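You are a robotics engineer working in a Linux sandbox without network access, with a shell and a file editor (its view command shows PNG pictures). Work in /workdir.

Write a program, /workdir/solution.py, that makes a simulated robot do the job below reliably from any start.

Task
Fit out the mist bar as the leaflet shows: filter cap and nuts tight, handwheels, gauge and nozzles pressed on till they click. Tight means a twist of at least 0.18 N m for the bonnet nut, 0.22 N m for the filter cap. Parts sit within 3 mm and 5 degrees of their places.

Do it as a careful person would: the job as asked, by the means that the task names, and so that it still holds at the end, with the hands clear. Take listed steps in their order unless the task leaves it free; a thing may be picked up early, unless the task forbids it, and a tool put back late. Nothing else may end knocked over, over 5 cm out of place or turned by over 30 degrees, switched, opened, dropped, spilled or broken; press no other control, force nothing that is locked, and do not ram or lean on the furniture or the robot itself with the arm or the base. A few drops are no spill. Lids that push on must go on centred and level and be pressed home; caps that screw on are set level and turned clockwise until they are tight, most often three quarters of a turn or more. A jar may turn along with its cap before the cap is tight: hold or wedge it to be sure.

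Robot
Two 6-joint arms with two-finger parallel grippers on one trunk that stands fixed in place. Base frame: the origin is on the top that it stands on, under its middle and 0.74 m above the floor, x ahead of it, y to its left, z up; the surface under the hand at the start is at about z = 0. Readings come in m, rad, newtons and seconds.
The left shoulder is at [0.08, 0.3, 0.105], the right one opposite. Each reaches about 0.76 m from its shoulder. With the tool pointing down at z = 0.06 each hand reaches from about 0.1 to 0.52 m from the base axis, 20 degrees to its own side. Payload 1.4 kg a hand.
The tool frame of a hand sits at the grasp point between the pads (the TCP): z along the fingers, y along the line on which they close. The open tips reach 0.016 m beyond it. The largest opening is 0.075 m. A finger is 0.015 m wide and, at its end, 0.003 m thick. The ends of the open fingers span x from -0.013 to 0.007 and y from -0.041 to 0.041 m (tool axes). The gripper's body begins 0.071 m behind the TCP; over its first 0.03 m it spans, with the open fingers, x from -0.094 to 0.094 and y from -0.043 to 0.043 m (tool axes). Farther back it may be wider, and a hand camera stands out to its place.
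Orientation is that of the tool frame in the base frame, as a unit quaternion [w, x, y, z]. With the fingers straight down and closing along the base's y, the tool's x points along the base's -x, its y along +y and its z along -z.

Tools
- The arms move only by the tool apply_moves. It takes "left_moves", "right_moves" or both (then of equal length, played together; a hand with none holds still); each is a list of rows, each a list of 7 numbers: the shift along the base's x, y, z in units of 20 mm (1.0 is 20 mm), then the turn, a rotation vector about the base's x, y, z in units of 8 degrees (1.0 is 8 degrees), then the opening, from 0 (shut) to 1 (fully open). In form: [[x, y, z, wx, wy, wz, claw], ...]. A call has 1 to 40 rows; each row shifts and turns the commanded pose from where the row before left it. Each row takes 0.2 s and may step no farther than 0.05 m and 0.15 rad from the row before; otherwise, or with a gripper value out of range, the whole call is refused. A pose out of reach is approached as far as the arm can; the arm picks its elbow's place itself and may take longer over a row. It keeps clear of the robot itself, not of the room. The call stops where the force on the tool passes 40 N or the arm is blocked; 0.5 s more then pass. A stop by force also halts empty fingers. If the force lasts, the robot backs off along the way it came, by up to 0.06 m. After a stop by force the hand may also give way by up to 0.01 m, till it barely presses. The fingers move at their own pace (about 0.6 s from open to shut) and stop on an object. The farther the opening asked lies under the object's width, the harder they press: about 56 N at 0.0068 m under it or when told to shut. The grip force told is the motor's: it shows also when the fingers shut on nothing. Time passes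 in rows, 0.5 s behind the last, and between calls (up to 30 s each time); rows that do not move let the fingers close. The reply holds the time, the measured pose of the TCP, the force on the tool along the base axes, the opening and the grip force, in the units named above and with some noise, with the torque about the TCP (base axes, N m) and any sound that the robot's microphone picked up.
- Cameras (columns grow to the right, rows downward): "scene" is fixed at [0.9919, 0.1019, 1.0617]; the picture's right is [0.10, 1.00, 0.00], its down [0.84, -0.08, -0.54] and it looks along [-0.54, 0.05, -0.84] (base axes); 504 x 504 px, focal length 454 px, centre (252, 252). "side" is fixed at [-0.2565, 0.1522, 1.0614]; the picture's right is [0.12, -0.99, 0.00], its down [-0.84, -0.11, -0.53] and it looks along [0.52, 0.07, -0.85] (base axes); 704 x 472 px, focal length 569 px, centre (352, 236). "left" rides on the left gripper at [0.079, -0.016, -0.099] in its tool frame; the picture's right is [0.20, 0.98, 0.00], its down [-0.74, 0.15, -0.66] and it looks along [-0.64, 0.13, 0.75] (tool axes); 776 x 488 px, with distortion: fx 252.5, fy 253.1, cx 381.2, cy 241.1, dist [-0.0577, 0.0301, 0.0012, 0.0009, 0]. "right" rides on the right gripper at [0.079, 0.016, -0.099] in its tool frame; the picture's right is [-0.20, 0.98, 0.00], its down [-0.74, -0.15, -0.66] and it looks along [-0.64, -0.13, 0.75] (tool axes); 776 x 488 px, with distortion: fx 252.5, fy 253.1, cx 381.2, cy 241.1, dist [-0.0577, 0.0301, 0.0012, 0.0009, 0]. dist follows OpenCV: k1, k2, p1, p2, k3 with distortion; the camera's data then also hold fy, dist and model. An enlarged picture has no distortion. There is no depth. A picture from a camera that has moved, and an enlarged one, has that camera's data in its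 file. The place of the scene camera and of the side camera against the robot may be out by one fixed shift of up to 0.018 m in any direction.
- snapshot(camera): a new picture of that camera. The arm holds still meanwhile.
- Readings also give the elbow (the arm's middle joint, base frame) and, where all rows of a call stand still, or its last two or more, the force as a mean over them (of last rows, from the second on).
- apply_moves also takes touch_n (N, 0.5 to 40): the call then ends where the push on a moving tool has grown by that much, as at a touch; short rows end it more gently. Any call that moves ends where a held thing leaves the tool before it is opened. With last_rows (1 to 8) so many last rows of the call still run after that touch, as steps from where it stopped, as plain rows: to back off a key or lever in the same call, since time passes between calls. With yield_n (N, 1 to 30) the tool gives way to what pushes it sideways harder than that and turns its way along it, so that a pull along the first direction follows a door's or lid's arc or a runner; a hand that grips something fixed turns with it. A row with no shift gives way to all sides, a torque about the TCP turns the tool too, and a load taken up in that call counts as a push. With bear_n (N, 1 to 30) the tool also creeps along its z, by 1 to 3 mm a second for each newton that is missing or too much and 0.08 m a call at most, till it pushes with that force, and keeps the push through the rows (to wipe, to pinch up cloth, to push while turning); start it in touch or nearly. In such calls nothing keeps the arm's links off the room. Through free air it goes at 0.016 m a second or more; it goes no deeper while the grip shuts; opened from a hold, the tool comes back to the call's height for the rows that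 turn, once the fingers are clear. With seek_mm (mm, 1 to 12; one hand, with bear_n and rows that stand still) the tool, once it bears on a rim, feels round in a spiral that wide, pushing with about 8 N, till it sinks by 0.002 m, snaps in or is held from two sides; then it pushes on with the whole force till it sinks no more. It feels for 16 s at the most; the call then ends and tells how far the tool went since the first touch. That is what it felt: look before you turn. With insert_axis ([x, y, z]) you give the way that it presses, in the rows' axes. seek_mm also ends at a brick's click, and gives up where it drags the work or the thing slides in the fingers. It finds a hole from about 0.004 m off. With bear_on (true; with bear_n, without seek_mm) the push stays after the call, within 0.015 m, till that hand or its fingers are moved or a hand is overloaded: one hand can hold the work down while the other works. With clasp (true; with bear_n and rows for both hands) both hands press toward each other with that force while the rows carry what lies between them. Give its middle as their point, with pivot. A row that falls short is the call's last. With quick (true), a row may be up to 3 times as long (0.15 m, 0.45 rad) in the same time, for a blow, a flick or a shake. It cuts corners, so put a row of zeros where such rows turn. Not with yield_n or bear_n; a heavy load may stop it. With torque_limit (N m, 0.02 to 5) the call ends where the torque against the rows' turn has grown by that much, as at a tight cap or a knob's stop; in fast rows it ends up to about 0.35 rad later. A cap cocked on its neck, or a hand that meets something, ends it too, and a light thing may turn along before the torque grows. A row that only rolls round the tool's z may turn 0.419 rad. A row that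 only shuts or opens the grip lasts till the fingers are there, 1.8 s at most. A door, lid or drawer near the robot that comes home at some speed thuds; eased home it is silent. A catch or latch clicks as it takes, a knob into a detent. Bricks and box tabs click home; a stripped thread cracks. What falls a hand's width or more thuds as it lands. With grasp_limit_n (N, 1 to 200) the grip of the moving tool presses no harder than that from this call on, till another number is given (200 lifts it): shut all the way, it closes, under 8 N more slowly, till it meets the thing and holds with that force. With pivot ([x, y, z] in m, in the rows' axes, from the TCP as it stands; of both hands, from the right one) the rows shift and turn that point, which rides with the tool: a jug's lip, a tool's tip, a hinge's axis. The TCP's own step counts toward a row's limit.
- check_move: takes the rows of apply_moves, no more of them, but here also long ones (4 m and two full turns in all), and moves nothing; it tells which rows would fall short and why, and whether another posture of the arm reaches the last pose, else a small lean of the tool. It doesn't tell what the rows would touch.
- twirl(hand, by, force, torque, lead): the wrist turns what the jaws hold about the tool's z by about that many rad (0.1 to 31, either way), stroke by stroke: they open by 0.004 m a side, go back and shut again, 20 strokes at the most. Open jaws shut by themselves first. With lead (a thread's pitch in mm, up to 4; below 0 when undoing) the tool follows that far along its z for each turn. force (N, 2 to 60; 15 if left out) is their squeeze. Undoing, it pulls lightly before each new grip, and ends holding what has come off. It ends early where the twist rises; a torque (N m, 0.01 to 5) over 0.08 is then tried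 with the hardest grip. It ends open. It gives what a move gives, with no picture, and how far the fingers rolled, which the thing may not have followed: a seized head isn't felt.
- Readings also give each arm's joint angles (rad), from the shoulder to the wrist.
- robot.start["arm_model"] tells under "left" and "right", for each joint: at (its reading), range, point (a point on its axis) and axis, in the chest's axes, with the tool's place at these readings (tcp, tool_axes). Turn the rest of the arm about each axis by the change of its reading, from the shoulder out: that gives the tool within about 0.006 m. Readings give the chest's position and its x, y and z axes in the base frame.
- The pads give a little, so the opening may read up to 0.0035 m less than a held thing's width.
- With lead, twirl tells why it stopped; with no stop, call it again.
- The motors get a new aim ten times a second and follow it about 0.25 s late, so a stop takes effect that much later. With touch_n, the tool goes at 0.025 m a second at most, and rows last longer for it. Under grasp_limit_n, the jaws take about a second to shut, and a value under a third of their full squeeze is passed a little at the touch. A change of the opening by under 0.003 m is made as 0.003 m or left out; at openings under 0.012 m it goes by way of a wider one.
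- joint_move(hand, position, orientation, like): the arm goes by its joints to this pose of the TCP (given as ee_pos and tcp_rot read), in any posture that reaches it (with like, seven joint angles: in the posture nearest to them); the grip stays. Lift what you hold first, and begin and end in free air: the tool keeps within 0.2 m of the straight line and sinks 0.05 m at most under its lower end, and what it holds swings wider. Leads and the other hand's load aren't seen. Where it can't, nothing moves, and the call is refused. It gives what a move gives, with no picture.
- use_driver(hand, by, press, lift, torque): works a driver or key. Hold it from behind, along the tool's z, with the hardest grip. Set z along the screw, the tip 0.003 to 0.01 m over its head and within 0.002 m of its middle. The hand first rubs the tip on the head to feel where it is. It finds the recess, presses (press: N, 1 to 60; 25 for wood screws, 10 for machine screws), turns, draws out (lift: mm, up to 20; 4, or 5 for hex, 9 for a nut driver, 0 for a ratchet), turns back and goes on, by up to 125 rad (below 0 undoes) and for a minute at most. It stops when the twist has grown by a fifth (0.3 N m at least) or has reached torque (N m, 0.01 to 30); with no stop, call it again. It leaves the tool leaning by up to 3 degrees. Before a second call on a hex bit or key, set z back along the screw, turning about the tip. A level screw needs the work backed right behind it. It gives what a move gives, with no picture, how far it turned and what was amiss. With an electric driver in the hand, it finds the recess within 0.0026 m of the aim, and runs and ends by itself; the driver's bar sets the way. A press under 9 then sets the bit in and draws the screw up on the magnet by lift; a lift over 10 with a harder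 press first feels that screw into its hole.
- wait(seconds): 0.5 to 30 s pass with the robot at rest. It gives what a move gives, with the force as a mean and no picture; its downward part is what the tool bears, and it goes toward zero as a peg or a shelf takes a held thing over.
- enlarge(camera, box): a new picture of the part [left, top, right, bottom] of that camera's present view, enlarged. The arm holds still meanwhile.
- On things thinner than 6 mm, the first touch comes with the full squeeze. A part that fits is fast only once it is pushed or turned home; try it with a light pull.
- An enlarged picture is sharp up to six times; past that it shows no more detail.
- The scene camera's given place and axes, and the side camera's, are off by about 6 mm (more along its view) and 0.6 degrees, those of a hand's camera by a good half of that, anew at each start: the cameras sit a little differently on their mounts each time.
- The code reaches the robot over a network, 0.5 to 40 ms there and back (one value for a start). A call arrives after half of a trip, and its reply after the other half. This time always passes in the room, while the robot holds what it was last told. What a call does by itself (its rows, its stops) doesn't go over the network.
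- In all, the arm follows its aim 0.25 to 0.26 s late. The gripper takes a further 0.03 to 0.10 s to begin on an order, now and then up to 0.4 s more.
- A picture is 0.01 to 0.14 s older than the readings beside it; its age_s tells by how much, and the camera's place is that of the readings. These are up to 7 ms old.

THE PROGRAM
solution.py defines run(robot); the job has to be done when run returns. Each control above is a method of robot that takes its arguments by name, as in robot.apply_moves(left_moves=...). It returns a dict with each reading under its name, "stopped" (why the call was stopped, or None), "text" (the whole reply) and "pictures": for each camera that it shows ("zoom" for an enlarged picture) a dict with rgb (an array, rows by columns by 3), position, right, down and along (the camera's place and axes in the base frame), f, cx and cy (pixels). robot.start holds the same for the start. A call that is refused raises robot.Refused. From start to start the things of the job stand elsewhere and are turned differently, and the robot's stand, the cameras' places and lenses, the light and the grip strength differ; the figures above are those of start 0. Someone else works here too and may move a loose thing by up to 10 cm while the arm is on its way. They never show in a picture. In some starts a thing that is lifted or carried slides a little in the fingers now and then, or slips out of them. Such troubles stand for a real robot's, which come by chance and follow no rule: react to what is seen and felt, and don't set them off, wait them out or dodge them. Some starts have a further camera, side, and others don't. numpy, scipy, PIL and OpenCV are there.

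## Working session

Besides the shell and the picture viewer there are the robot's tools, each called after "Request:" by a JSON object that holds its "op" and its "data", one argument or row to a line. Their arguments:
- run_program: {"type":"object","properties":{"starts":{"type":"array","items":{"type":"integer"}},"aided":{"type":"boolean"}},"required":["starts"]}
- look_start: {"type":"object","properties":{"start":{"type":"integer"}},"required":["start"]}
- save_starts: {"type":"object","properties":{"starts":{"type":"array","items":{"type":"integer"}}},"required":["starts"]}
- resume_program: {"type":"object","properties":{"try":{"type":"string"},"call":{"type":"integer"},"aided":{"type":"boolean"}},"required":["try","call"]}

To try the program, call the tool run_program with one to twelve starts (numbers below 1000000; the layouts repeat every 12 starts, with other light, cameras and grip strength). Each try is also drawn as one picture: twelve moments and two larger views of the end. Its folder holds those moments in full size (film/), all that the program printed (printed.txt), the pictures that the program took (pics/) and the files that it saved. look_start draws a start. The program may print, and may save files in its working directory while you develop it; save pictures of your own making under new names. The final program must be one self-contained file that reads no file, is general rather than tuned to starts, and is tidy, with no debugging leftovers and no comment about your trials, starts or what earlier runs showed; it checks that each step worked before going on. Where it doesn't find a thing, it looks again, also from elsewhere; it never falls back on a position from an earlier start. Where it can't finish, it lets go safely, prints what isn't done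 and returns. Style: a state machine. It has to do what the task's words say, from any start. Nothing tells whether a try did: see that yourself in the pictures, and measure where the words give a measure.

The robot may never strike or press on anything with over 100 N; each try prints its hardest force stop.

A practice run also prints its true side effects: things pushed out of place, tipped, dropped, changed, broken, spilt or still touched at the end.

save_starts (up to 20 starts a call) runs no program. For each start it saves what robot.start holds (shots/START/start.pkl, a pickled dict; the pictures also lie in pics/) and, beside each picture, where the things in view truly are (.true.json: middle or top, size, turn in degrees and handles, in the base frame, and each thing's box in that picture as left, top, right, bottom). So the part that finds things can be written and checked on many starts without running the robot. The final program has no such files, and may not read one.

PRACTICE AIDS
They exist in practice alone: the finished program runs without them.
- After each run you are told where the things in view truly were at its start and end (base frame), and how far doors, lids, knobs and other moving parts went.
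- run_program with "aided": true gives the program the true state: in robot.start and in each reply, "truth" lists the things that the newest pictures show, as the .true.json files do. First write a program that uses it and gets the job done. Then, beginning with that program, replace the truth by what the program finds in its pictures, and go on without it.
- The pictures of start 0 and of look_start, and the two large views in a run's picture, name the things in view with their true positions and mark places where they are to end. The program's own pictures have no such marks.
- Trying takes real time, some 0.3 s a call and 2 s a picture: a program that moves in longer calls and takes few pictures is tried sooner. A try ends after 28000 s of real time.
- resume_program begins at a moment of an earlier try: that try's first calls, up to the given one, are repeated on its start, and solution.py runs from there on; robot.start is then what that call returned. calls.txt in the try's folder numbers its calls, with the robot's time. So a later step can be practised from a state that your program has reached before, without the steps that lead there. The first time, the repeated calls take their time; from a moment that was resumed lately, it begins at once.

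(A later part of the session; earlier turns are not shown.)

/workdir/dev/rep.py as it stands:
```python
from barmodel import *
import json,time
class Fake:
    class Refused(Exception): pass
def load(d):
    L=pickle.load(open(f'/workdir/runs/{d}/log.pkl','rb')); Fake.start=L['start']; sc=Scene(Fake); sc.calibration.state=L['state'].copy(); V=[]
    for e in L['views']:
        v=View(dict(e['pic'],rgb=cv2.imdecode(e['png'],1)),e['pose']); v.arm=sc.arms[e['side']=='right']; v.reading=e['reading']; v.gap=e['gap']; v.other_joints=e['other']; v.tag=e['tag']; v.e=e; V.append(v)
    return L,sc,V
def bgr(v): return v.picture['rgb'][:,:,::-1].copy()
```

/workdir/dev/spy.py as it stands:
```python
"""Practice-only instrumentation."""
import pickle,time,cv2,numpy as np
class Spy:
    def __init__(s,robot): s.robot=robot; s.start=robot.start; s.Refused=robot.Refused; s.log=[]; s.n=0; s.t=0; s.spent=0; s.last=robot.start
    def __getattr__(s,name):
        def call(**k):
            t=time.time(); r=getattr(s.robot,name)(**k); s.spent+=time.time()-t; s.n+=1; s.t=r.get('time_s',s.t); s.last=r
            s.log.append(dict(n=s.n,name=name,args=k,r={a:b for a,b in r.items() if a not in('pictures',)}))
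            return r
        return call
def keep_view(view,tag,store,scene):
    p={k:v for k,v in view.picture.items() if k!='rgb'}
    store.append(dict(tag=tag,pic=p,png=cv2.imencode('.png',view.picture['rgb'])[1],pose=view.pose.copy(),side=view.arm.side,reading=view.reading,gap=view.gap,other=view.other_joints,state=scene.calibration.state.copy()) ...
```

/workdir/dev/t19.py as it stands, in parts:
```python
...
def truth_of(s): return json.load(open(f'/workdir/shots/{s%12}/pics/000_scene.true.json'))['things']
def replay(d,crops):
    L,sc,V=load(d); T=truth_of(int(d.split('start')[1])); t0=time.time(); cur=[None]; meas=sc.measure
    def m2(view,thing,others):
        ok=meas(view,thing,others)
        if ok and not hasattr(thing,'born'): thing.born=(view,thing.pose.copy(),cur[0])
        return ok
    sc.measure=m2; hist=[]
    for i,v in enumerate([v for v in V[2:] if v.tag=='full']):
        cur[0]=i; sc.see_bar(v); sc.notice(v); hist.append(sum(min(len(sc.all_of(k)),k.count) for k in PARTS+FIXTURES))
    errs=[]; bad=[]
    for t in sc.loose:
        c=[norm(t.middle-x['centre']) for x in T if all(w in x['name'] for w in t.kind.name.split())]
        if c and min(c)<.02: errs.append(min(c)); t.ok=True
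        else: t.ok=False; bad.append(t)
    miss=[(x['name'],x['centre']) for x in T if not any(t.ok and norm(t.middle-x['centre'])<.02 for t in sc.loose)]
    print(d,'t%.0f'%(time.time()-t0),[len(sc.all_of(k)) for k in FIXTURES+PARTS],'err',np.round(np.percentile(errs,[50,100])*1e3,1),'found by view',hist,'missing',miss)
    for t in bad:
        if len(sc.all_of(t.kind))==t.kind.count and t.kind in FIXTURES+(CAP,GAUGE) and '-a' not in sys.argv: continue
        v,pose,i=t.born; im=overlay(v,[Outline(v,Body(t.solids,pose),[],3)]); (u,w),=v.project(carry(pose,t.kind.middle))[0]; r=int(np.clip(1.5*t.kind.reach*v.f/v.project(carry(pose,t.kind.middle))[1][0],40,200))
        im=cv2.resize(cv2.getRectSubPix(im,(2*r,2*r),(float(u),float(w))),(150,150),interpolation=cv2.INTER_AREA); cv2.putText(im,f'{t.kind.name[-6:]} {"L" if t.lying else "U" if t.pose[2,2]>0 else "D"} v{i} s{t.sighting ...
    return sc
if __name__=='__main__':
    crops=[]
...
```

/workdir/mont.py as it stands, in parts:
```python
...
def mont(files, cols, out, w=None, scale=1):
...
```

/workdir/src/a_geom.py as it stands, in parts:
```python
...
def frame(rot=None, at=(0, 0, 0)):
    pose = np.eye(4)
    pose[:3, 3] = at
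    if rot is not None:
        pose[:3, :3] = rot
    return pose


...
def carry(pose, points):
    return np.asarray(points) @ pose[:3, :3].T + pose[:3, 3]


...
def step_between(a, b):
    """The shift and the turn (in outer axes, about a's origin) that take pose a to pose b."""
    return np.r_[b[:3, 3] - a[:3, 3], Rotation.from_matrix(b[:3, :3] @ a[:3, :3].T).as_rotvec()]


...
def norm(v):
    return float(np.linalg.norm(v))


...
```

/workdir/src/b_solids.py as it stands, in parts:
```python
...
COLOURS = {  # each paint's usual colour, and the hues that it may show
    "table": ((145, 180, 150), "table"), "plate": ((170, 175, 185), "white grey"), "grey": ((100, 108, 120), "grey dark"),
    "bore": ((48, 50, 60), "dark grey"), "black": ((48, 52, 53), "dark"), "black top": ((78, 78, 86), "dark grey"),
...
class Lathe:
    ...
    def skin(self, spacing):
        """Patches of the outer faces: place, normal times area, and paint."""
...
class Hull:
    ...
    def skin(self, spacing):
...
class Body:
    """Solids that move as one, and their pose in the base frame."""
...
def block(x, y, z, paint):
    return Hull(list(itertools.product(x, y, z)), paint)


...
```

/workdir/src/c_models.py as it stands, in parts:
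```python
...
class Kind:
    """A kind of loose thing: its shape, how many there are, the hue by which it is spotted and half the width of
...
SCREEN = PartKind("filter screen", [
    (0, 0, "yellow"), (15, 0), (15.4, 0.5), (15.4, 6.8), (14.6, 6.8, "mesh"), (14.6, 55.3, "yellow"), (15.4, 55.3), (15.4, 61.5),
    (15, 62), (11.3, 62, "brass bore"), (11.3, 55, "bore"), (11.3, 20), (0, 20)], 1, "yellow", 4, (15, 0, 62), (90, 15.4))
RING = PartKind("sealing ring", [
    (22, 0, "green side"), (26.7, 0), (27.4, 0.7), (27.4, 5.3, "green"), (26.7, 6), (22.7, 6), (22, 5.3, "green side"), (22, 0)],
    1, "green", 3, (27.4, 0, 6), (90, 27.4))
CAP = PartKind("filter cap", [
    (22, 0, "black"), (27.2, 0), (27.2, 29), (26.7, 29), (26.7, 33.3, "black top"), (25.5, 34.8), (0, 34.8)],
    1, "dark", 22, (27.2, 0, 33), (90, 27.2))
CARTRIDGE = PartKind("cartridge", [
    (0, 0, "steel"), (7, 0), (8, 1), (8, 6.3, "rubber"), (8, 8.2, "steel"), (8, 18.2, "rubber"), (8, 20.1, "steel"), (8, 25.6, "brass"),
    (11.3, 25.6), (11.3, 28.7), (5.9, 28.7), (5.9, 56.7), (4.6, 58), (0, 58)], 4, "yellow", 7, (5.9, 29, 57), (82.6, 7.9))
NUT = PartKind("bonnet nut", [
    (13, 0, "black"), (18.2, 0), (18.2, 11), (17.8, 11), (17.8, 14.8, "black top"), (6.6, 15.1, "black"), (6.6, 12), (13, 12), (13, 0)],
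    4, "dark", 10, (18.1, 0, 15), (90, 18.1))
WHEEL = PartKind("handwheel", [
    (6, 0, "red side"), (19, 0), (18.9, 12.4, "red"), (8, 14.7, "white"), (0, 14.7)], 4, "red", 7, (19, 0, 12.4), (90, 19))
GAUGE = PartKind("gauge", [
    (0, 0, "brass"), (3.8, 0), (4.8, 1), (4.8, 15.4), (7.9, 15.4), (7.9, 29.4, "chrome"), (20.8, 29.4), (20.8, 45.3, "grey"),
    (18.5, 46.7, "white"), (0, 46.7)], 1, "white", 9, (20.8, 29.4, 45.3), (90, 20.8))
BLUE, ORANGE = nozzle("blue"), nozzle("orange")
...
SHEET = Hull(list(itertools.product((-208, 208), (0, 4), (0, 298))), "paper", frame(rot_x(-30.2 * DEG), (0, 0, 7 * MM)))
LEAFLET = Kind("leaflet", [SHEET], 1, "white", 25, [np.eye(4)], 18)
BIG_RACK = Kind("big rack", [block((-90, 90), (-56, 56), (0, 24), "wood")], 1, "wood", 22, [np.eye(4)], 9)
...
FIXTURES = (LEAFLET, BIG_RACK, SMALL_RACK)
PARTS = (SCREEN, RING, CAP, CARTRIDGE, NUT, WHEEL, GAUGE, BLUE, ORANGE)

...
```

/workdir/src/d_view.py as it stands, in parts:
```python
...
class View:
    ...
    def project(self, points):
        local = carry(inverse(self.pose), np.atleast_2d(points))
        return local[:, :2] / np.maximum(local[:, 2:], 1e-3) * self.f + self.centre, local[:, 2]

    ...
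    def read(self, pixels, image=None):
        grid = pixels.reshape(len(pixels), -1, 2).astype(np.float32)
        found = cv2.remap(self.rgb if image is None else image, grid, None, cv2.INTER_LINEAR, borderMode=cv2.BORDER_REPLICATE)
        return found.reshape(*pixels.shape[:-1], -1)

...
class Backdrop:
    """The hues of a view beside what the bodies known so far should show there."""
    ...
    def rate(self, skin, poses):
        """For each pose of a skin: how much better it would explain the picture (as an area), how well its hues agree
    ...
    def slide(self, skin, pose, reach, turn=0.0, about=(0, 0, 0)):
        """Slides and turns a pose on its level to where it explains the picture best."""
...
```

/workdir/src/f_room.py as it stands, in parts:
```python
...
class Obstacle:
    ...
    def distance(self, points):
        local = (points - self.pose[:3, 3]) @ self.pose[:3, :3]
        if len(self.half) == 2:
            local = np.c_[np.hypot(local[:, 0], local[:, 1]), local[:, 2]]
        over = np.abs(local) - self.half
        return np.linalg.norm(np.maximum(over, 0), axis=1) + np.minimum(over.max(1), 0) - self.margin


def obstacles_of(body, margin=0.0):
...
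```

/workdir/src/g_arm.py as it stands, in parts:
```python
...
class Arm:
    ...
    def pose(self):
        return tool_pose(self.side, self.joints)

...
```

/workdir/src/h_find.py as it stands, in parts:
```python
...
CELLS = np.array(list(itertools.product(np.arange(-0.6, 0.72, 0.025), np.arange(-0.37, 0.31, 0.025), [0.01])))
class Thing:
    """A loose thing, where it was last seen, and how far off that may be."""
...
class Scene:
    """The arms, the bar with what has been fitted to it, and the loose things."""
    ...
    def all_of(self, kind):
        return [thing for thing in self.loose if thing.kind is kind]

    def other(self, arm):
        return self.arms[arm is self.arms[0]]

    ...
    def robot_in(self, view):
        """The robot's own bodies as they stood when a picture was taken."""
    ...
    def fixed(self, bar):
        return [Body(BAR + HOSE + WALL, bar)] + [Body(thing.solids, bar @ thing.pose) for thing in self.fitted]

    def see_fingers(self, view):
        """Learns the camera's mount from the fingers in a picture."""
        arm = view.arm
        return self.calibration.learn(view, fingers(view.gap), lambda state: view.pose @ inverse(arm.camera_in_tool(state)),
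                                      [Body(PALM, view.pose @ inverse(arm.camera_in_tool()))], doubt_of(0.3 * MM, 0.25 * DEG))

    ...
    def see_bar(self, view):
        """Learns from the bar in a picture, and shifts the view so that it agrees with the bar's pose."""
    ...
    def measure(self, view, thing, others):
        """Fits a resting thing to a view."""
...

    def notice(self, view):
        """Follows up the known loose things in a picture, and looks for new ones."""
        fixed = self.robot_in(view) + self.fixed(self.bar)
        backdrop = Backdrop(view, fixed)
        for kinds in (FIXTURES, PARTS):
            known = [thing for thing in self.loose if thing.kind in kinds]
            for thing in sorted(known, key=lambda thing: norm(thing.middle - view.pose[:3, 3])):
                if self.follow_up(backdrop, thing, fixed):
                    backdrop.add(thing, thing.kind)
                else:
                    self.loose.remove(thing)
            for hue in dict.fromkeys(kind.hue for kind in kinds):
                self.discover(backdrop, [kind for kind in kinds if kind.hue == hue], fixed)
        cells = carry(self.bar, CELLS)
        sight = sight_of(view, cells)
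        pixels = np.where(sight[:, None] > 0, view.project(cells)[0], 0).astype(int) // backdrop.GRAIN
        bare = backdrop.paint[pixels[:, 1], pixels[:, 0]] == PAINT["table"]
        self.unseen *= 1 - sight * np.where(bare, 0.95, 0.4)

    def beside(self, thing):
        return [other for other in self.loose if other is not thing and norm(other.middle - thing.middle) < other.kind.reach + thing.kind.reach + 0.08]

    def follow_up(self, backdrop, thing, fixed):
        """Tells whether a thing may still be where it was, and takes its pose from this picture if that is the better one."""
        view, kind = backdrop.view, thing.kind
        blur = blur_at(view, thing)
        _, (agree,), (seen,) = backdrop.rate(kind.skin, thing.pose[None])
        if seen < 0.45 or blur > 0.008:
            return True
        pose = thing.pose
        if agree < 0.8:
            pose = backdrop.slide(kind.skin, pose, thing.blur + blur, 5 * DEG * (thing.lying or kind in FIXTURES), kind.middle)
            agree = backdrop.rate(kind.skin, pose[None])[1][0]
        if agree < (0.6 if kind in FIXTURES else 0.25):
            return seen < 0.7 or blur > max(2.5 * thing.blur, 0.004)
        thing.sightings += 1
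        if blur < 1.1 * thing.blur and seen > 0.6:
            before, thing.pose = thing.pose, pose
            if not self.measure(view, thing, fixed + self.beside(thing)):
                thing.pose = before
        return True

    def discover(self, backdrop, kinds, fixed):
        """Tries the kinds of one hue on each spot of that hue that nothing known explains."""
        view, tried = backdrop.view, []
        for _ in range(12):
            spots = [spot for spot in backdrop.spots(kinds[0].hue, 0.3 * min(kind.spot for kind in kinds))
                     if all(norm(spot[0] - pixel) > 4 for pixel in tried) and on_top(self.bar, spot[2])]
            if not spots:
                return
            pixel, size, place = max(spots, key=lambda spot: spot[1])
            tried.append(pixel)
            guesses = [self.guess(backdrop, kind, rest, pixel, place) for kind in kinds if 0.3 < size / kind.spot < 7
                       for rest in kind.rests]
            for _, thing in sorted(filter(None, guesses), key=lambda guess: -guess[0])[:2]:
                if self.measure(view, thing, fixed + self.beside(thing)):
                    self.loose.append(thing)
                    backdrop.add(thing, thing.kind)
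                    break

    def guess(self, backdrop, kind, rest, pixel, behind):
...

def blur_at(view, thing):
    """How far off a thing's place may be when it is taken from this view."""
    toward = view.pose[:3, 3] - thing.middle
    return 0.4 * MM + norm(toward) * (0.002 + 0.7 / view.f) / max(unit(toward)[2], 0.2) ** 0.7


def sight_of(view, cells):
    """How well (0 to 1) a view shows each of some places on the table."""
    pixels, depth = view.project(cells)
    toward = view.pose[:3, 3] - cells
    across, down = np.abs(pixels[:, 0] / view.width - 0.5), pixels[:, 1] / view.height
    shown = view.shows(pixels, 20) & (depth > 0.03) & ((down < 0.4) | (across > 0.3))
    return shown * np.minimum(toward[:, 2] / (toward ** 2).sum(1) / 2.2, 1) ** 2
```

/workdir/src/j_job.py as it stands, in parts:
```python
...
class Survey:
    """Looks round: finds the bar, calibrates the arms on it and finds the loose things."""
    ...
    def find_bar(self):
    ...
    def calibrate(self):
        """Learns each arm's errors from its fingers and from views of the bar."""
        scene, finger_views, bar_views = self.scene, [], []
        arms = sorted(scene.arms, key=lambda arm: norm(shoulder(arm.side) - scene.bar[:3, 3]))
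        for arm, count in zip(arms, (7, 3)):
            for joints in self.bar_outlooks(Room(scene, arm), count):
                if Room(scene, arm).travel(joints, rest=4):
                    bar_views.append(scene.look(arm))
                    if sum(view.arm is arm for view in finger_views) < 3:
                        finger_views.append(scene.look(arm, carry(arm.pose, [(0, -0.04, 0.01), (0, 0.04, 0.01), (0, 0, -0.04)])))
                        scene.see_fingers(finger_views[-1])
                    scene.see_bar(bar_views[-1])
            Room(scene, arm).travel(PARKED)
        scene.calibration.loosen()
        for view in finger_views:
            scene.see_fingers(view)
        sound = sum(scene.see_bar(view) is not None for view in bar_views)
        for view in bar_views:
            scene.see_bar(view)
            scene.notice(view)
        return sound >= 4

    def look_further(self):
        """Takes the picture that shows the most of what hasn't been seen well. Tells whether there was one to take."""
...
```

View /workdir/v/m.png

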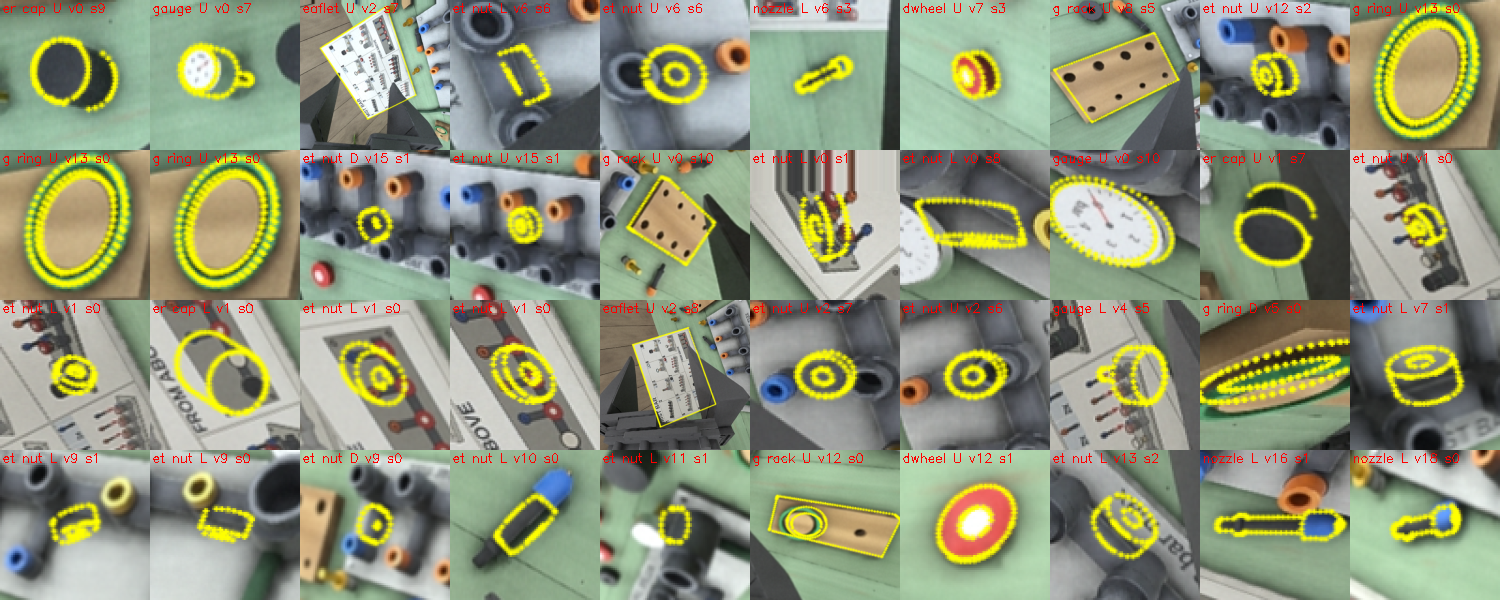

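```bash
cd /workdir/dev; cat > t20.py <<'E'
from t19 import *
for d in sys.argv[1:]:
    L,sc,V=load(d); T=truth_of(int(d.split('start')[1])); print(d,sc.calibration.state[:3])
    F=[v for v in V[2:] if v.tag=='full']
    for v in V:
        if v.tag=='zoom': sc.see_fingers(v)
    for v in F: sc.see_bar(v)
    print(' sd',np.sqrt(np.diag(sc.calibration.doubt))*1e3); print(' x',sc.calibration.state*1e3)
    for i,v in enumerate(F):
        f=sc.see_bar(v); out=[]
        for x in T:
            k={'red handwheel':WHEEL,'bonnet nut':NUT}.get(x['name'])
            if k is None: continue
            t=Thing(k,frame(None,(*x['centre'][:2],0))); b=Backdrop(v,sc.robot_in(v)+sc.fixed(sc.bar)) if not out else b; out.append(None)
            t.pose=b.slide(k.skin,t.pose,.015); _,a,s=b.rate(k.skin,t.pose[None])
            if a>.7 and s>.9 and blur_at(v,t)<.004 and sc.measure(v,t,[]): out[-1]='(%.2f %.2f: %.0f %.0f)'%(*x['centre'][:2],*(t.pose[:2,3]-x['centre'][:2])*1e3)
        print(i,v.arm.side[0],f and (step_between(sc.bar,v.slip@sc.bar)*[1e3,1e3,1e3,57,57,57]).round(1),*filter(None,out[:5]))
E
python t20.py 013_start5
```

```text
013_start5 [ 0.3848 -0.1764 -0.8004]
 sd [0.5181 0.7666 1.8369 1.8841 3.9452 6.3182 3.9802 2.1537 3.1564 0.2467 0.3388 0.221  1.1029 1.3455 2.7052 2.261  2.5738 3.0224 2.0734 1.6219 3.0438 0.2227 0.3293 0.2018
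 0.9486 1.0542 2.6688]
 x [ 384.7759 -176.4368 -800.1377   -4.0069   12.3572   -0.7093  -30.4849   15.7502   11.602     1.6442   -3.2919   -5.4278    0.4833    9.3649   -6.6601  -12.2663
    1.4604    6.9898   -2.5512   21.0682   24.1889    0.1825   -1.7534   -1.4321    0.5906   -0.4876    3.8606]
0 r [-0.3 -0.7  0.2  0.   0.  -0. ] (0.20 -0.20: 3 -4) (0.36 -0.37: -0 -6) (0.34 -0.28: 1 -6) (0.41 -0.31: 0 -7)
1 r [-0.2  0.1 -0.5  0.   0.2 -0.2] (0.34 -0.28: 1 -7) (0.41 -0.31: 0 -6)
2 r [ 0.9 -0.4  0.2 -0.  -0.   0.1] (0.34 -0.28: 1 -7) (0.41 -0.31: -2 -1)
3 r [-0.5  0.3 -0.2 -0.1 -0.2  0.2]
4 r [-0.5  0.3  0.7  0.1  0.1 -0.1]
5 r [-0.   0.9 -0.2 -0.1  0.   0.1]
6 r [ 0.3  0.1  0.4  0.1  0.2 -0.1] (0.20 -0.20: 2 -4) (0.34 -0.28: 0 -6)
7 l [-0.2  0.5  0.4 -0.1  0.1  0. ] (0.41 -0.31: 1 -7)
8 l [ 0.7  0.1  0.  -0.1  0.   0.1] (0.36 -0.37: 0 -6) (0.34 -0.28: 1 -6) (0.41 -0.31: 0 -6)
9 l [ 0.2  0.4 -0.2  0.   0.1 -0. ] (0.34 -0.28: 1 -6)
10 r None (0.31 -0.52: -6 -5)
11 l None
12 l [-0.5 -1.2 -0.2  0.   0.1 -0.1] (0.20 -0.20: 1 -4) (0.34 -0.28: 0 -7)
13 r [ 0.5 -0.2  0.1 -0.  -0.  -0. ] (0.36 -0.37: -4 -8)
14 l [ 0.4  0.7 -0.2  0.1  0.  -0. ]
15 l None
16 r None
17 l [-0.8 -0.7 -0.1 -0.  -0.  -0. ] (0.20 -0.20: 2 -6) (0.34 -0.28: 1 -8)
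18 l [ 0.1 -0.6 -0.2 -0.   0.  -0.1]
```

```bash
cd /workdir; python - <<'E'
s=open('src/b_solids.py').read()
s=s.replace('"plate": ((170, 175, 185), "white grey")','"plate": ((170, 175, 185), "white grey dark")')
open('src/b_solids.py','w').write(s)
s=open('src/c_models.py').read()
s=s.replace("PARTS = (SCREEN, RING, CAP, CARTRIDGE, NUT, WHEEL, GAUGE, BLUE, ORANGE)","PARTS = (WHEEL, BLUE, ORANGE, SCREEN, CARTRIDGE, GAUGE, RING, CAP, NUT)")
open('src/c_models.py','w').write(s)
s=open('src/h_find.py').read()
s=s.replace('''    def notice(self, view):
        """Follows up the known loose things in a picture, and looks for new ones."""''','''    def notice(self, view, groups=(FIXTURES, PARTS)):
        """Follows up the known loose things in a picture, and looks for new ones."""''')
s=s.replace("        for kinds in (FIXTURES, PARTS):\n            known","        for kinds in groups:\n            known")
s=s.replace('''        cells = carry(self.bar, CELLS)
        sight''','''        if PARTS in groups:
            self.cover(backdrop)

    def cover(self, backdrop):
        """Notes which places of the table a picture has shown."""
        view, cells = backdrop.view, carry(self.bar, CELLS)
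        sight''')
s=s.replace('''                if self.measure(view, thing, fixed + self.beside(thing)):
                    self.loose.append(thing)
                    backdrop.add(thing, thing.kind)
                    break
''','''                if self.measure(view, thing, fixed + self.beside(thing)) and self.admit(thing):
                    backdrop.add(thing, thing.kind)
                    break

    def admit(self, thing):
        """Takes in a new thing unless it would be inside another; of two that clash, the one seen better stays."""
        def depth_in(body):
            points = carry(thing.pose, thing.kind.skin.points[::3])
            return -min(obstacle.distance(points).min() for obstacle in obstacles_of(body))

        if max(map(depth_in, self.fixed(self.bar))) > 4 * MM + thing.blur:
            return False
        leaflets = [Body(EASEL, leaflet.pose) for leaflet in self.all_of(LEAFLET)]
        if thing.kind in PARTS and any(under(easel, thing.middle) for easel in leaflets):
            return False
        clashes = [other for other in self.beside(thing) if (other.kind in PARTS) == (thing.kind in PARTS) and (
            depth_in(other) > 3 * MM or norm(other.middle - thing.middle) < 0.7 * min(other.kind.reach, thing.kind.reach))]
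        if any(other.blur * (1.2 if other.kind is thing.kind else 0.6) < thing.blur for other in clashes):
            return any(other.kind is thing.kind for other in clashes)
        self.loose = [other for other in self.loose if other not in clashes] + [thing]
        if thing.kind is LEAFLET:
            self.loose = [other for other in self.loose if other is thing or not under(Body(EASEL, thing.pose), other.middle)]
        return True
''')
s=s.replace('''def blur_at(view''','''def under(body, place):
    return obstacles_of(body)[0].distance(place[None])[0] < 0


def blur_at(view''')
s=s.replace("pose = backdrop.slide(kind.skin, pose, thing.blur + blur, 5","pose = backdrop.slide(kind.skin, pose, 1.5 * (thing.blur + blur), 5")
open('src/h_find.py','w').write(s)
s=open('src/c_models.py').read()
s=s.replace('LEAFLET = Kind(','EASEL = [block((-205, 205), (10, 200), (-10, 100), "unknown")]\nLEAFLET = Kind(')
open('src/c_models.py','w').write(s)
s=open('src/j_job.py').read()
s=s.replace('''        for view in bar_views:
            scene.see_bar(view)
            scene.notice(view)
''','''        for groups in ((FIXTURES,), (FIXTURES, PARTS)):
            for view in bar_views:
                scene.see_bar(view)
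                scene.notice(view, groups)
''')
open('src/j_job.py','w').write(s)
s=open('dev/t19.py').read()
s=s.replace("    for i,v in enumerate([v for v in V[2:] if v.tag=='full']):\n","    F=[v for v in V if v.tag=='full']; F=F[[v.tag for v in V].index('zoom')-1:]\n    for v in F[:10]: sc.see_bar(v); sc.notice(v,(FIXTURES,))\n    for i,v in enumerate(F):\n")
open('dev/t19.py','w').write(s)
E
cat > solution.py <<'E'
import sys; sys.path.insert(0,'/workdir/dev')
from lib import *
import time
from spy import *
def run(robot):
    R=Spy(robot); t0=time.time(); sc=Scene(R); sv=Survey(sc); store=[]
    look=sc.look
    def look2(arm,points=None,margin=.01):
        v=look(arm,points,margin); keep_view(v,'full' if points is None else 'zoom',store,sc); return v
    sc.look=look2
    try:
        print('bar',sv.find_bar(),'cal',sv.calibrate())
        for i in range(9): sv.look_further()
        print([len(sc.all_of(k)) for k in FIXTURES+PARTS],round(time.time()-t0),round(R.spent))
    finally:
        pickle.dump(dict(views=store,log=R.log,start=robot.start,state=sc.calibration.state),open('log.pkl','wb'))
E
cd dev; rm -f ../v/m.png; python t19.py 013_start0 013_start5 -a; python - <<'E'
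from t19 import *
L,sc,V=load('013_start0'); L,sc2,V2=load('013_start5')
F=[v for v in V if v.tag=='full'][2:]; F2=[v for v in V2 if v.tag=='full'][2:]
mont([bgr(F[13]),bgr(F2[12]),cv2.resize(cv2.imread('/workdir/v/m.png'),None,fx=.517,fy=.517),bgr(F2[5])],2,'/workdir/v/m.png')
E
```

```text
013_start0 t29 [1, 1, 0, 4, 1, 2, 0, 4, 1, 1, 1, 5] err [ 5.5 10.5] found by view [17, 18, 19, 19, 19, 19, 19, 21, 20, 20, 20, 20, 20, 21, 21, 21, 20, 20, 20] missing [('filter screen', [0.367, 0.513, 0.031]), ('sealing ring', [0.75, 0.312, 0.031])]
013_start5 t33 [1, 1, 1, 4, 2, 2, 1, 3, 1, 2, 1, 5] err [11.  18.8] found by view [14, 15, 16, 16, 16, 17, 16, 17, 17, 16, 18, 18, 19, 21, 21, 21, 22, 22, 22] missing [('valve cartridge', [0.827, -0.26, 0.029]), ('valve cartridge', [0.784, -0.233, 0.029])]
```

View /workdir/v/m.png

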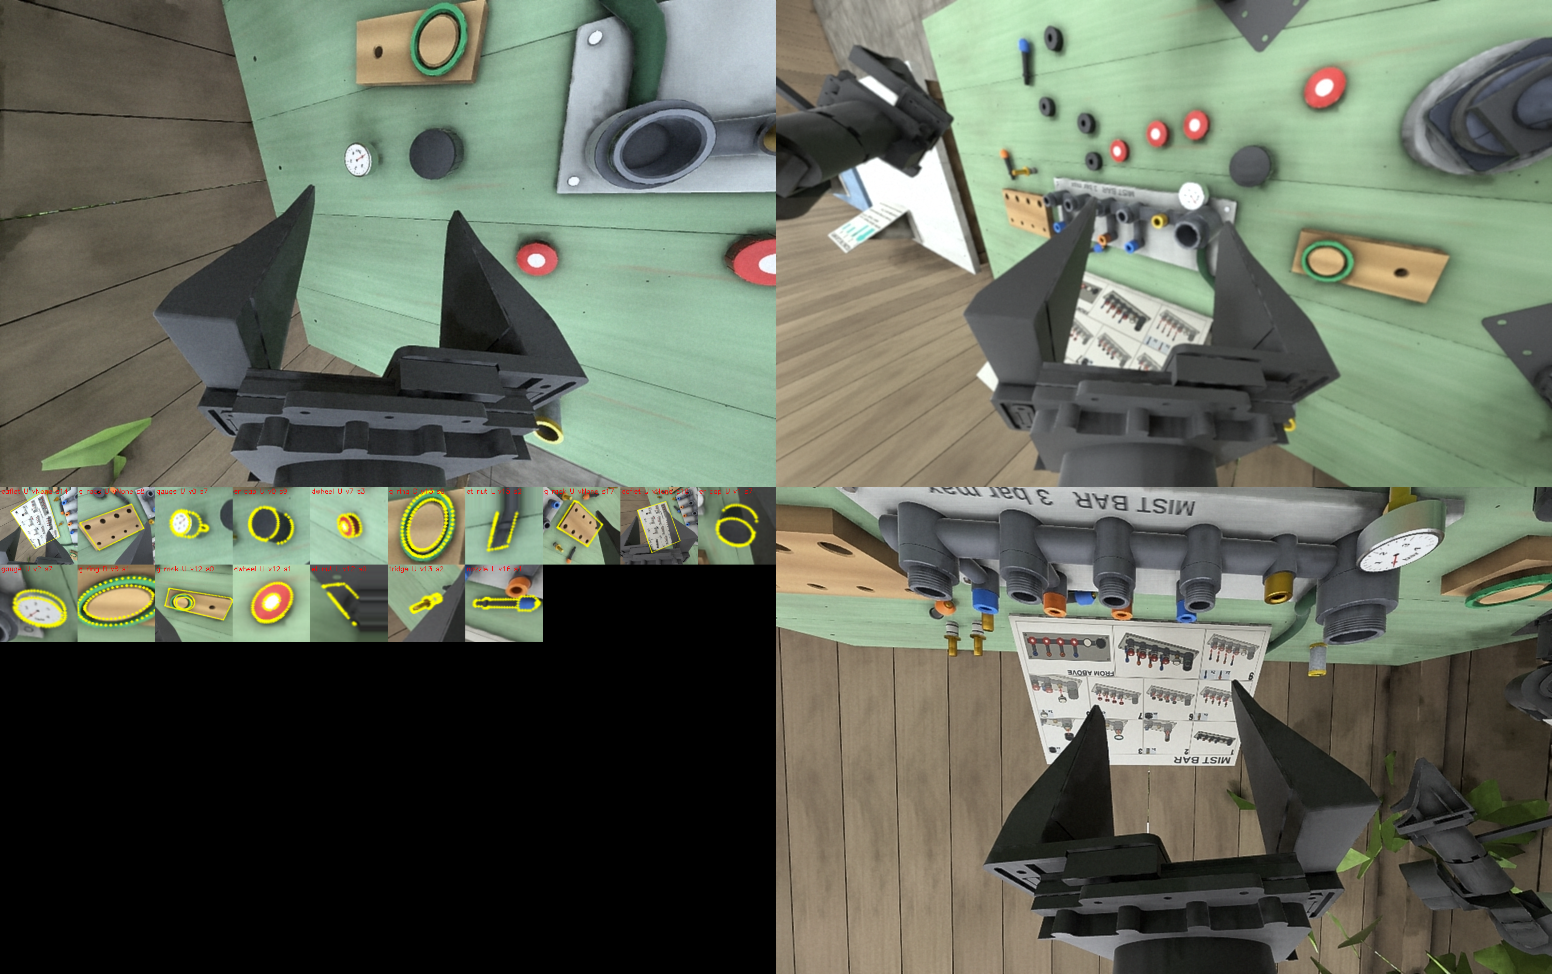

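```bash
cd /workdir; sed -i 's/^PALM = .*/PALM = [block((-97, 10), (-70, 70), (-95, -55), "unknown"), block((-97, 0), (-50, 50), (-150, -95), "unknown")]/' src/c_models.py
```

```text
(no output)
```

Request:
{"op": "run_program", "data": {
  "starts": [1,2,4,7,8,11]
}}

```text
start 1: the program ran to its end; ended at 154 s after 56 calls; force stops 0; side effects: none; picture: runs/014_start1/film.png
truly, at the start (base frame, m): valve cartridge middle [0.2, -0.006, 0.029], turned -45.0 degrees; valve cartridge middle [0.048, 0.174, 0.029], turned 9.0 degrees; valve cartridge middle [0.561, -0.036, 0.029], turned 59.0 degrees; valve cartridge middle [0.462, 0.116, 0.029], turned 135.0 degrees; filter screen middle [0.453, 0.348, 0.031], turned -111.0 degrees; sealing ring middle [0.364, 0.656, 0.031], turned -108.0 degrees; bonnet nut middle [0.107, 0.502, 0.008], turned -53.0 degrees; red handwheel middle [0.152, 0.436, 0.008], turned -156.0 degrees; blue mist nozzle middle [0.432, 0.266, 0.009], turned 8.0 degrees; bonnet nut middle [0.154, 0.345, 0.008], turned 50.0 degrees; red handwheel middle [0.433, 0.192, 0.008], turned 68.0 degrees; orange mist nozzle middle [0.349, -0.174, 0.009], turned -1.0 degrees; bonnet nut middle [0.19, 0.06, 0.008], turned -3.0 degrees; red handwheel middle [0.143, 0.269, 0.008], turned 159.0 degrees; orange mist nozzle middle [0.485, -0.005, 0.009], turned -147.0 degrees; bonnet nut middle [0.219, 0.204, 0.008], turned -130.0 degrees
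truly, at the end (base frame, m): valve cartridge middle [0.2, -0.006, 0.029], turned -45.0 degrees; valve cartridge middle [0.048, 0.174, 0.029], turned 9.0 degrees; valve cartridge middle [0.561, -0.036, 0.029], turned 59.0 degrees; valve cartridge middle [0.462, 0.116, 0.029], turned 135.0 degrees; filter screen middle [0.453, 0.348, 0.031], turned -111.0 degrees; sealing ring middle [0.364, 0.656, 0.031], turned -108.0 degrees; bonnet nut middle [0.107, 0.502, 0.008], turned -53.0 degrees; red handwheel middle [0.152, 0.436, 0.008], turned -156.0 degrees; blue mist nozzle middle [0.432, 0.266, 0.009], turned 8.0 degrees; bonnet nut middle [0.154, 0.345, 0.008], turned 50.0 degrees; red handwheel middle [0.433, 0.192, 0.008], turned 68.0 degrees; orange mist nozzle middle [0.349, -0.174, 0.009], turned -1.0 degrees; bonnet nut middle [0.19, 0.06, 0.008], turned -3.0 degrees; red handwheel middle [0.143, 0.269, 0.008], turned 159.0 degrees; orange mist nozzle middle [0.485, -0.005, 0.009], turned -147.0 degrees; bonnet nut middle [0.219, 0.204, 0.008], turned -130.0 degrees
bar True cal True
[1, 1, 1, 4, 2, 2, 0, 4, 1, 2, 1, 5] 162 85

start 2: the program ran to its end; ended at 148 s after 57 calls; force stops 0; side effects: none; picture: runs/014_start2/film.png
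truly, at the start (base frame, m): valve cartridge middle [0.284, 0.063, 0.029], turned -126.0 degrees; valve cartridge middle [0.319, 0.256, 0.029], turned 96.0 degrees; valve cartridge middle [0.162, 0.28, 0.029], turned -30.0 degrees; valve cartridge middle [0.335, -0.136, 0.029], turned 169.0 degrees; filter screen middle [0.408, 0.315, 0.031], turned 56.0 degrees; sealing ring middle [0.799, 0.322, 0.031], turned -110.0 degrees; bonnet nut middle [0.478, 0.099, 0.008], turned 24.0 degrees; red handwheel middle [0.223, 0.31, 0.008], turned -119.0 degrees; blue mist nozzle middle [0.208, 0.2, 0.009], turned -161.0 degrees; bonnet nut middle [0.339, 0.377, 0.008], turned 104.0 degrees; red handwheel middle [0.526, 0.422, 0.008], turned 2.0 degrees; orange mist nozzle middle [0.138, 0.074, 0.009], turned -78.0 degrees; bonnet nut middle [0.133, 0.228, 0.008], turned -44.0 degrees; red handwheel middle [0.441, 0.507, 0.008], turned -172.0 degrees; orange mist nozzle middle [0.236, 0.094, 0.009], turned 88.0 degrees; bonnet nut middle [0.316, -0.247, 0.008], turned 138.0 degrees
truly, at the end (base frame, m): valve cartridge middle [0.284, 0.063, 0.029], turned -126.0 degrees; valve cartridge middle [0.319, 0.256, 0.029], turned 96.0 degrees; valve cartridge middle [0.162, 0.28, 0.029], turned -30.0 degrees; valve cartridge middle [0.335, -0.136, 0.029], turned 169.0 degrees; filter screen middle [0.408, 0.315, 0.031], turned 56.0 degrees; sealing ring middle [0.799, 0.322, 0.031], turned -110.0 degrees; bonnet nut middle [0.478, 0.099, 0.008], turned 24.0 degrees; red handwheel middle [0.223, 0.31, 0.008], turned -119.0 degrees; blue mist nozzle middle [0.208, 0.2, 0.009], turned -161.0 degrees; bonnet nut middle [0.339, 0.377, 0.008], turned 104.0 degrees; red handwheel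 middle [0.526, 0.422, 0.008], turned 2.0 degrees; orange mist nozzle middle [0.138, 0.074, 0.009], turned -78.0 degrees; bonnet nut middle [0.133, 0.228, 0.008], turned -44.0 degrees; red handwheel middle [0.441, 0.507, 0.008], turned -172.0 degrees; orange mist nozzle middle [0.236, 0.094, 0.009], turned 88.0 degrees; bonnet nut middle [0.316, -0.247, 0.008], turned 138.0 degrees
bar True cal True
[1, 1, 1, 4, 2, 2, 1, 4, 1, 1, 1, 4] 165 85

start 4: the program ran to its end; ended at 163 s after 55 calls; force stops 0; side effects: none; picture: runs/014_start4/film.png
truly, at the start (base frame, m): valve cartridge middle [0.202, -0.336, 0.029], turned 117.0 degrees; valve cartridge middle [0.501, -0.397, 0.029], turned -178.0 degrees; valve cartridge middle [0.535, -0.657, 0.029], turned 101.0 degrees; valve cartridge middle [0.301, -0.402, 0.029], turned 169.0 degrees; filter screen middle [0.413, 0.181, 0.031], turned 62.0 degrees; sealing ring middle [0.489, 0.089, 0.031], turned -86.0 degrees; bonnet nut middle [0.143, -0.137, 0.008], turned 55.0 degrees; red handwheel middle [0.393, 0.063, 0.008], turned -86.0 degrees; blue mist nozzle middle [0.506, -0.546, 0.009], turned -3.0 degrees; bonnet nut middle [0.494, -0.301, 0.008], turned 102.0 degrees; red handwheel middle [0.252, -0.146, 0.008], turned -125.0 degrees; orange mist nozzle middle [0.546, -0.707, 0.009], turned 1.0 degrees; bonnet nut middle [0.126, -0.425, 0.008], turned -139.0 degrees; red handwheel middle [0.135, 0.032, 0.008], turned 37.0 degrees; orange mist nozzle middle [0.546, -0.538, 0.009], turned 85.0 degrees; bonnet nut middle [0.266, -0.531, 0.008], turned -1.0 degrees
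truly, at the end (base frame, m): valve cartridge middle [0.202, -0.336, 0.029], turned 117.0 degrees; valve cartridge middle [0.501, -0.397, 0.029], turned -178.0 degrees; valve cartridge middle [0.535, -0.657, 0.029], turned 101.0 degrees; valve cartridge middle [0.301, -0.402, 0.029], turned 169.0 degrees; filter screen middle [0.413, 0.181, 0.031], turned 62.0 degrees; sealing ring middle [0.489, 0.089, 0.031], turned -86.0 degrees; bonnet nut middle [0.143, -0.137, 0.008], turned 55.0 degrees; red handwheel middle [0.393, 0.063, 0.008], turned -86.0 degrees; blue mist nozzle middle [0.506, -0.546, 0.009], turned -3.0 degrees; bonnet nut middle [0.494, -0.301, 0.008], turned 102.0 degrees; red handwheel middle [0.252, -0.146, 0.008], turned -125.0 degrees; orange mist nozzle middle [0.546, -0.707, 0.009], turned 1.0 degrees; bonnet nut middle [0.126, -0.425, 0.008], turned -139.0 degrees; red handwheel middle [0.135, 0.032, 0.008], turned 37.0 degrees; orange mist nozzle middle [0.546, -0.538, 0.009], turned 85.0 degrees; bonnet nut middle [0.266, -0.531, 0.008], turned -1.0 degrees
bar True cal True
[0, 1, 0, 4, 2, 2, 1, 4, 5, 1, 1, 14] 184 89

start 7: the program ran to its end; ended at 146 s after 56 calls; force stops 0; side effects: none; picture: runs/014_start7/film.png
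truly, at the start (base frame, m): valve cartridge middle [0.101, -0.128, 0.029], turned -15.0 degrees; valve cartridge middle [0.154, 0.329, 0.029], turned 69.0 degrees; valve cartridge middle [0.193, -0.214, 0.029], turned -123.0 degrees; valve cartridge middle [0.071, 0.05, 0.029], turned 124.0 degrees; filter screen middle [0.618, 0.424, 0.031], turned -125.0 degrees; sealing ring middle [0.759, 0.355, 0.031], turned -121.0 degrees; bonnet nut middle [0.29, 0.309, 0.008], turned -180.0 degrees; red handwheel middle [0.377, 0.292, 0.008], turned -45.0 degrees; blue mist nozzle middle [0.262, 0.088, 0.009], turned -128.0 degrees; bonnet nut middle [0.367, 0.387, 0.008], turned 121.0 degrees; red handwheel middle [0.485, 0.459, 0.008], turned -150.0 degrees; orange mist nozzle middle [0.386, -0.136, 0.009], turned 38.0 degrees; bonnet nut middle [0.163, 0.17, 0.008], turned 61.0 degrees; red handwheel middle [0.418, 0.344, 0.008], turned -175.0 degrees; orange mist nozzle middle [0.327, -0.131, 0.009], turned -177.0 degrees; bonnet nut middle [0.165, 0.253, 0.008], turned 30.0 degrees
truly, at the end (base frame, m): valve cartridge middle [0.101, -0.128, 0.029], turned -15.0 degrees; valve cartridge middle [0.154, 0.329, 0.029], turned 69.0 degrees; valve cartridge middle [0.193, -0.214, 0.029], turned -123.0 degrees; valve cartridge middle [0.071, 0.05, 0.029], turned 124.0 degrees; filter screen middle [0.618, 0.424, 0.031], turned -125.0 degrees; sealing ring middle [0.759, 0.355, 0.031], turned -121.0 degrees; bonnet nut middle [0.29, 0.309, 0.008], turned -180.0 degrees; red handwheel middle [0.377, 0.292, 0.008], turned -45.0 degrees; blue mist nozzle middle [0.262, 0.088, 0.009], turned -128.0 degrees; bonnet nut middle [0.367, 0.387, 0.008], turned 121.0 degrees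; red handwheel middle [0.485, 0.459, 0.008], turned -150.0 degrees; orange mist nozzle middle [0.386, -0.136, 0.009], turned 38.0 degrees; bonnet nut middle [0.163, 0.17, 0.008], turned 61.0 degrees; red handwheel middle [0.418, 0.344, 0.008], turned -175.0 degrees; orange mist nozzle middle [0.327, -0.131, 0.009], turned -177.0 degrees; bonnet nut middle [0.165, 0.253, 0.008], turned 30.0 degrees
bar True cal True
[1, 1, 1, 5, 2, 2, 1, 4, 1, 1, 1, 4] 153 80

start 8: the program ran to its end; ended at 164 s after 54 calls; force stops 0; side effects: none; picture: runs/014_start8/film.png
truly, at the start (base frame, m): valve cartridge middle [0.222, -0.463, 0.029], turned 147.0 degrees; valve cartridge middle [0.096, -0.535, 0.029], turned 169.0 degrees; valve cartridge middle [0.26, -0.598, 0.029], turned -17.0 degrees; valve cartridge middle [0.444, -0.808, 0.029], turned 102.0 degrees; filter screen middle [0.472, -0.162, 0.031], turned 75.0 degrees; sealing ring middle [0.424, -0.023, 0.031], turned -98.0 degrees; bonnet nut middle [0.273, -0.335, 0.008], turned -163.0 degrees; red handwheel middle [0.15, 0.012, 0.008], turned 20.0 degrees; blue mist nozzle middle [0.478, -0.469, 0.009], turned -60.0 degrees; bonnet nut middle [0.177, -0.358, 0.008], turned -7.0 degrees; red handwheel middle [0.487, -0.244, 0.008], turned 141.0 degrees; orange mist nozzle middle [0.495, -0.737, 0.009], turned -95.0 degrees; bonnet nut middle [0.568, -0.614, 0.008], turned -163.0 degrees; red handwheel middle [0.298, 0.086, 0.008], turned 86.0 degrees; orange mist nozzle middle [0.584, -0.718, 0.009], turned 173.0 degrees; bonnet nut middle [0.167, -0.58, 0.008], turned 122.0 degrees
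truly, at the end (base frame, m): valve cartridge middle [0.222, -0.463, 0.029], turned 147.0 degrees; valve cartridge middle [0.096, -0.535, 0.029], turned 169.0 degrees; valve cartridge middle [0.26, -0.598, 0.029], turned -17.0 degrees; valve cartridge middle [0.444, -0.808, 0.029], turned 102.0 degrees; filter screen middle [0.472, -0.162, 0.031], turned 75.0 degrees; sealing ring middle [0.424, -0.023, 0.031], turned -98.0 degrees; bonnet nut middle [0.273, -0.335, 0.008], turned -163.0 degrees; red handwheel middle [0.15, 0.012, 0.008], turned 20.0 degrees; blue mist nozzle middle [0.478, -0.469, 0.009], turned -60.0 degrees; bonnet nut middle [0.177, -0.358, 0.008], turned -7.0 degrees; red handwheel middle [0.487, -0.244, 0.008], turned 141.0 degrees; orange mist nozzle middle [0.495, -0.737, 0.009], turned -95.0 degrees; bonnet nut middle [0.568, -0.614, 0.008], turned -163.0 degrees; red handwheel middle [0.298, 0.086, 0.008], turned 86.0 degrees; orange mist nozzle middle [0.584, -0.718, 0.009], turned 173.0 degrees; bonnet nut middle [0.167, -0.58, 0.008], turned 122.0 degrees
bar True cal True
[0, 1, 1, 4, 2, 2, 1, 4, 5, 1, 2, 11] 184 93

start 11: the program ran to its end; ended at 167 s after 60 calls; force stops 0; side effects: none; picture: runs/014_start11/film.png
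truly, at the start (base frame, m): valve cartridge middle [0.347, -0.313, 0.029], turned 34.0 degrees; valve cartridge middle [0.522, -0.421, 0.029], turned 149.0 degrees; valve cartridge middle [0.802, -0.44, 0.029], turned -35.0 degrees; valve cartridge middle [0.682, -0.376, 0.029], turned 36.0 degrees; filter screen middle [0.234, 0.168, 0.031], turned -73.0 degrees; sealing ring middle [0.186, 0.042, 0.031], turned -46.0 degrees; bonnet nut middle [0.294, -0.46, 0.008], turned 163.0 degrees; red handwheel middle [0.182, -0.299, 0.008], turned -64.0 degrees; blue mist nozzle middle [0.543, -0.333, 0.009], turned -66.0 degrees; bonnet nut middle [0.314, -0.543, 0.008], turned 20.0 degrees; red handwheel middle [0.207, -0.211, 0.008], turned 20.0 degrees; orange mist nozzle middle [0.66, -0.264, 0.009], turned -159.0 degrees; bonnet nut middle [0.297, -0.354, 0.008], turned -164.0 degrees; red handwheel middle [-0.068, -0.072, 0.008], turned -148.0 degrees; orange mist nozzle middle [0.442, -0.403, 0.009], turned -78.0 degrees; bonnet nut middle [0.463, -0.161, 0.008], turned 66.0 degrees
truly, at the end (base frame, m): valve cartridge middle [0.347, -0.313, 0.029], turned 34.0 degrees; valve cartridge middle [0.522, -0.421, 0.029], turned 149.0 degrees; valve cartridge middle [0.802, -0.44, 0.029], turned -35.0 degrees; valve cartridge middle [0.682, -0.376, 0.029], turned 36.0 degrees; filter screen middle [0.234, 0.168, 0.031], turned -73.0 degrees; sealing ring middle [0.186, 0.042, 0.031], turned -46.0 degrees; bonnet nut middle [0.294, -0.46, 0.008], turned 163.0 degrees; red handwheel middle [0.182, -0.299, 0.008], turned -64.0 degrees; blue mist nozzle middle [0.543, -0.333, 0.009], turned -66.0 degrees; bonnet nut middle [0.314, -0.543, 0.008], turned 20.0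 degrees; red handwheel middle [0.207, -0.211, 0.008], turned 20.0 degrees; orange mist nozzle middle [0.66, -0.264, 0.009], turned -159.0 degrees; bonnet nut middle [0.297, -0.354, 0.008], turned -164.0 degrees; red handwheel middle [-0.068, -0.072, 0.008], turned -148.0 degrees; orange mist nozzle middle [0.442, -0.403, 0.009], turned -78.0 degrees; bonnet nut middle [0.463, -0.161, 0.008], turned 66.0 degrees
bar True cal True
[1, 1, 1, 3, 2, 3, 1, 4, 5, 2, 1, 5] 188 95
```

```bash
cd /workdir/dev; cat > t21.py <<'E'
from t19 import *
RUNS=['013_start0','013_start5']+[f'014_start{s}' for s in (1,2,4,7,8,11)]
def views(d):
    L,sc,V=load(d); F=[v for v in V if v.tag=='full']; F=F[[v.tag for v in V].index('zoom')-1:]
    for v in F: sc.see_bar(v)
    return L,sc,F
if __name__=='__main__':
  out=[]
  for d in RUNS:
    L,sc,F=views(d); xx,yy=np.meshgrid(np.arange(-.48,.56,.00135),np.arange(.36,-.1,-.00135)); P=carry(sc.bar,np.c_[xx.ravel(),yy.ravel(),np.full(xx.size,.02)]); best=np.zeros(len(P)); im=np.zeros((len(P),3))
    for v in F:
        uv,z=v.project(P); tw=v.pose[:3,3]-P; w=sight_of(v,P)*(tw[:,2]/np.linalg.norm(tw,axis=1))**3; m=w>best; best[m]=w[m]
        c=cv2.remap(v.rgb,uv.reshape(*xx.shape,2).astype(np.float32),None,cv2.INTER_LINEAR).reshape(-1,3); im[m]=c[m]
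    im=im.reshape(*xx.shape,3)[:,:,::-1].clip(0,255).astype(np.uint8).copy()
    for x in np.arange(-.45,.55,.05):
        cv2.putText(im,'%d'%round(x*100),(int((x+.48)/.00135)-8,12),0,.35,(0,0,255))
        for y in np.arange(-.05,.36,.05): cv2.circle(im,(int((x+.48)/.00135),int((.36-y)/.00135)),1,(255,0,255),-1)
    for s in HOSE: cv2.circle(im,(int((s.pose[0,3]+.48)/.00135),int((.36-s.pose[1,3])/.00135)),3,(0,255,255),-1)
    cv2.putText(im,d,(5,330),0,.5,(0,0,255)); out.append(im)
  mont(out,2,'/workdir/v/m.png')
E
rm -f ../v/m.png; python t21.py
```

```text
(no output)
```

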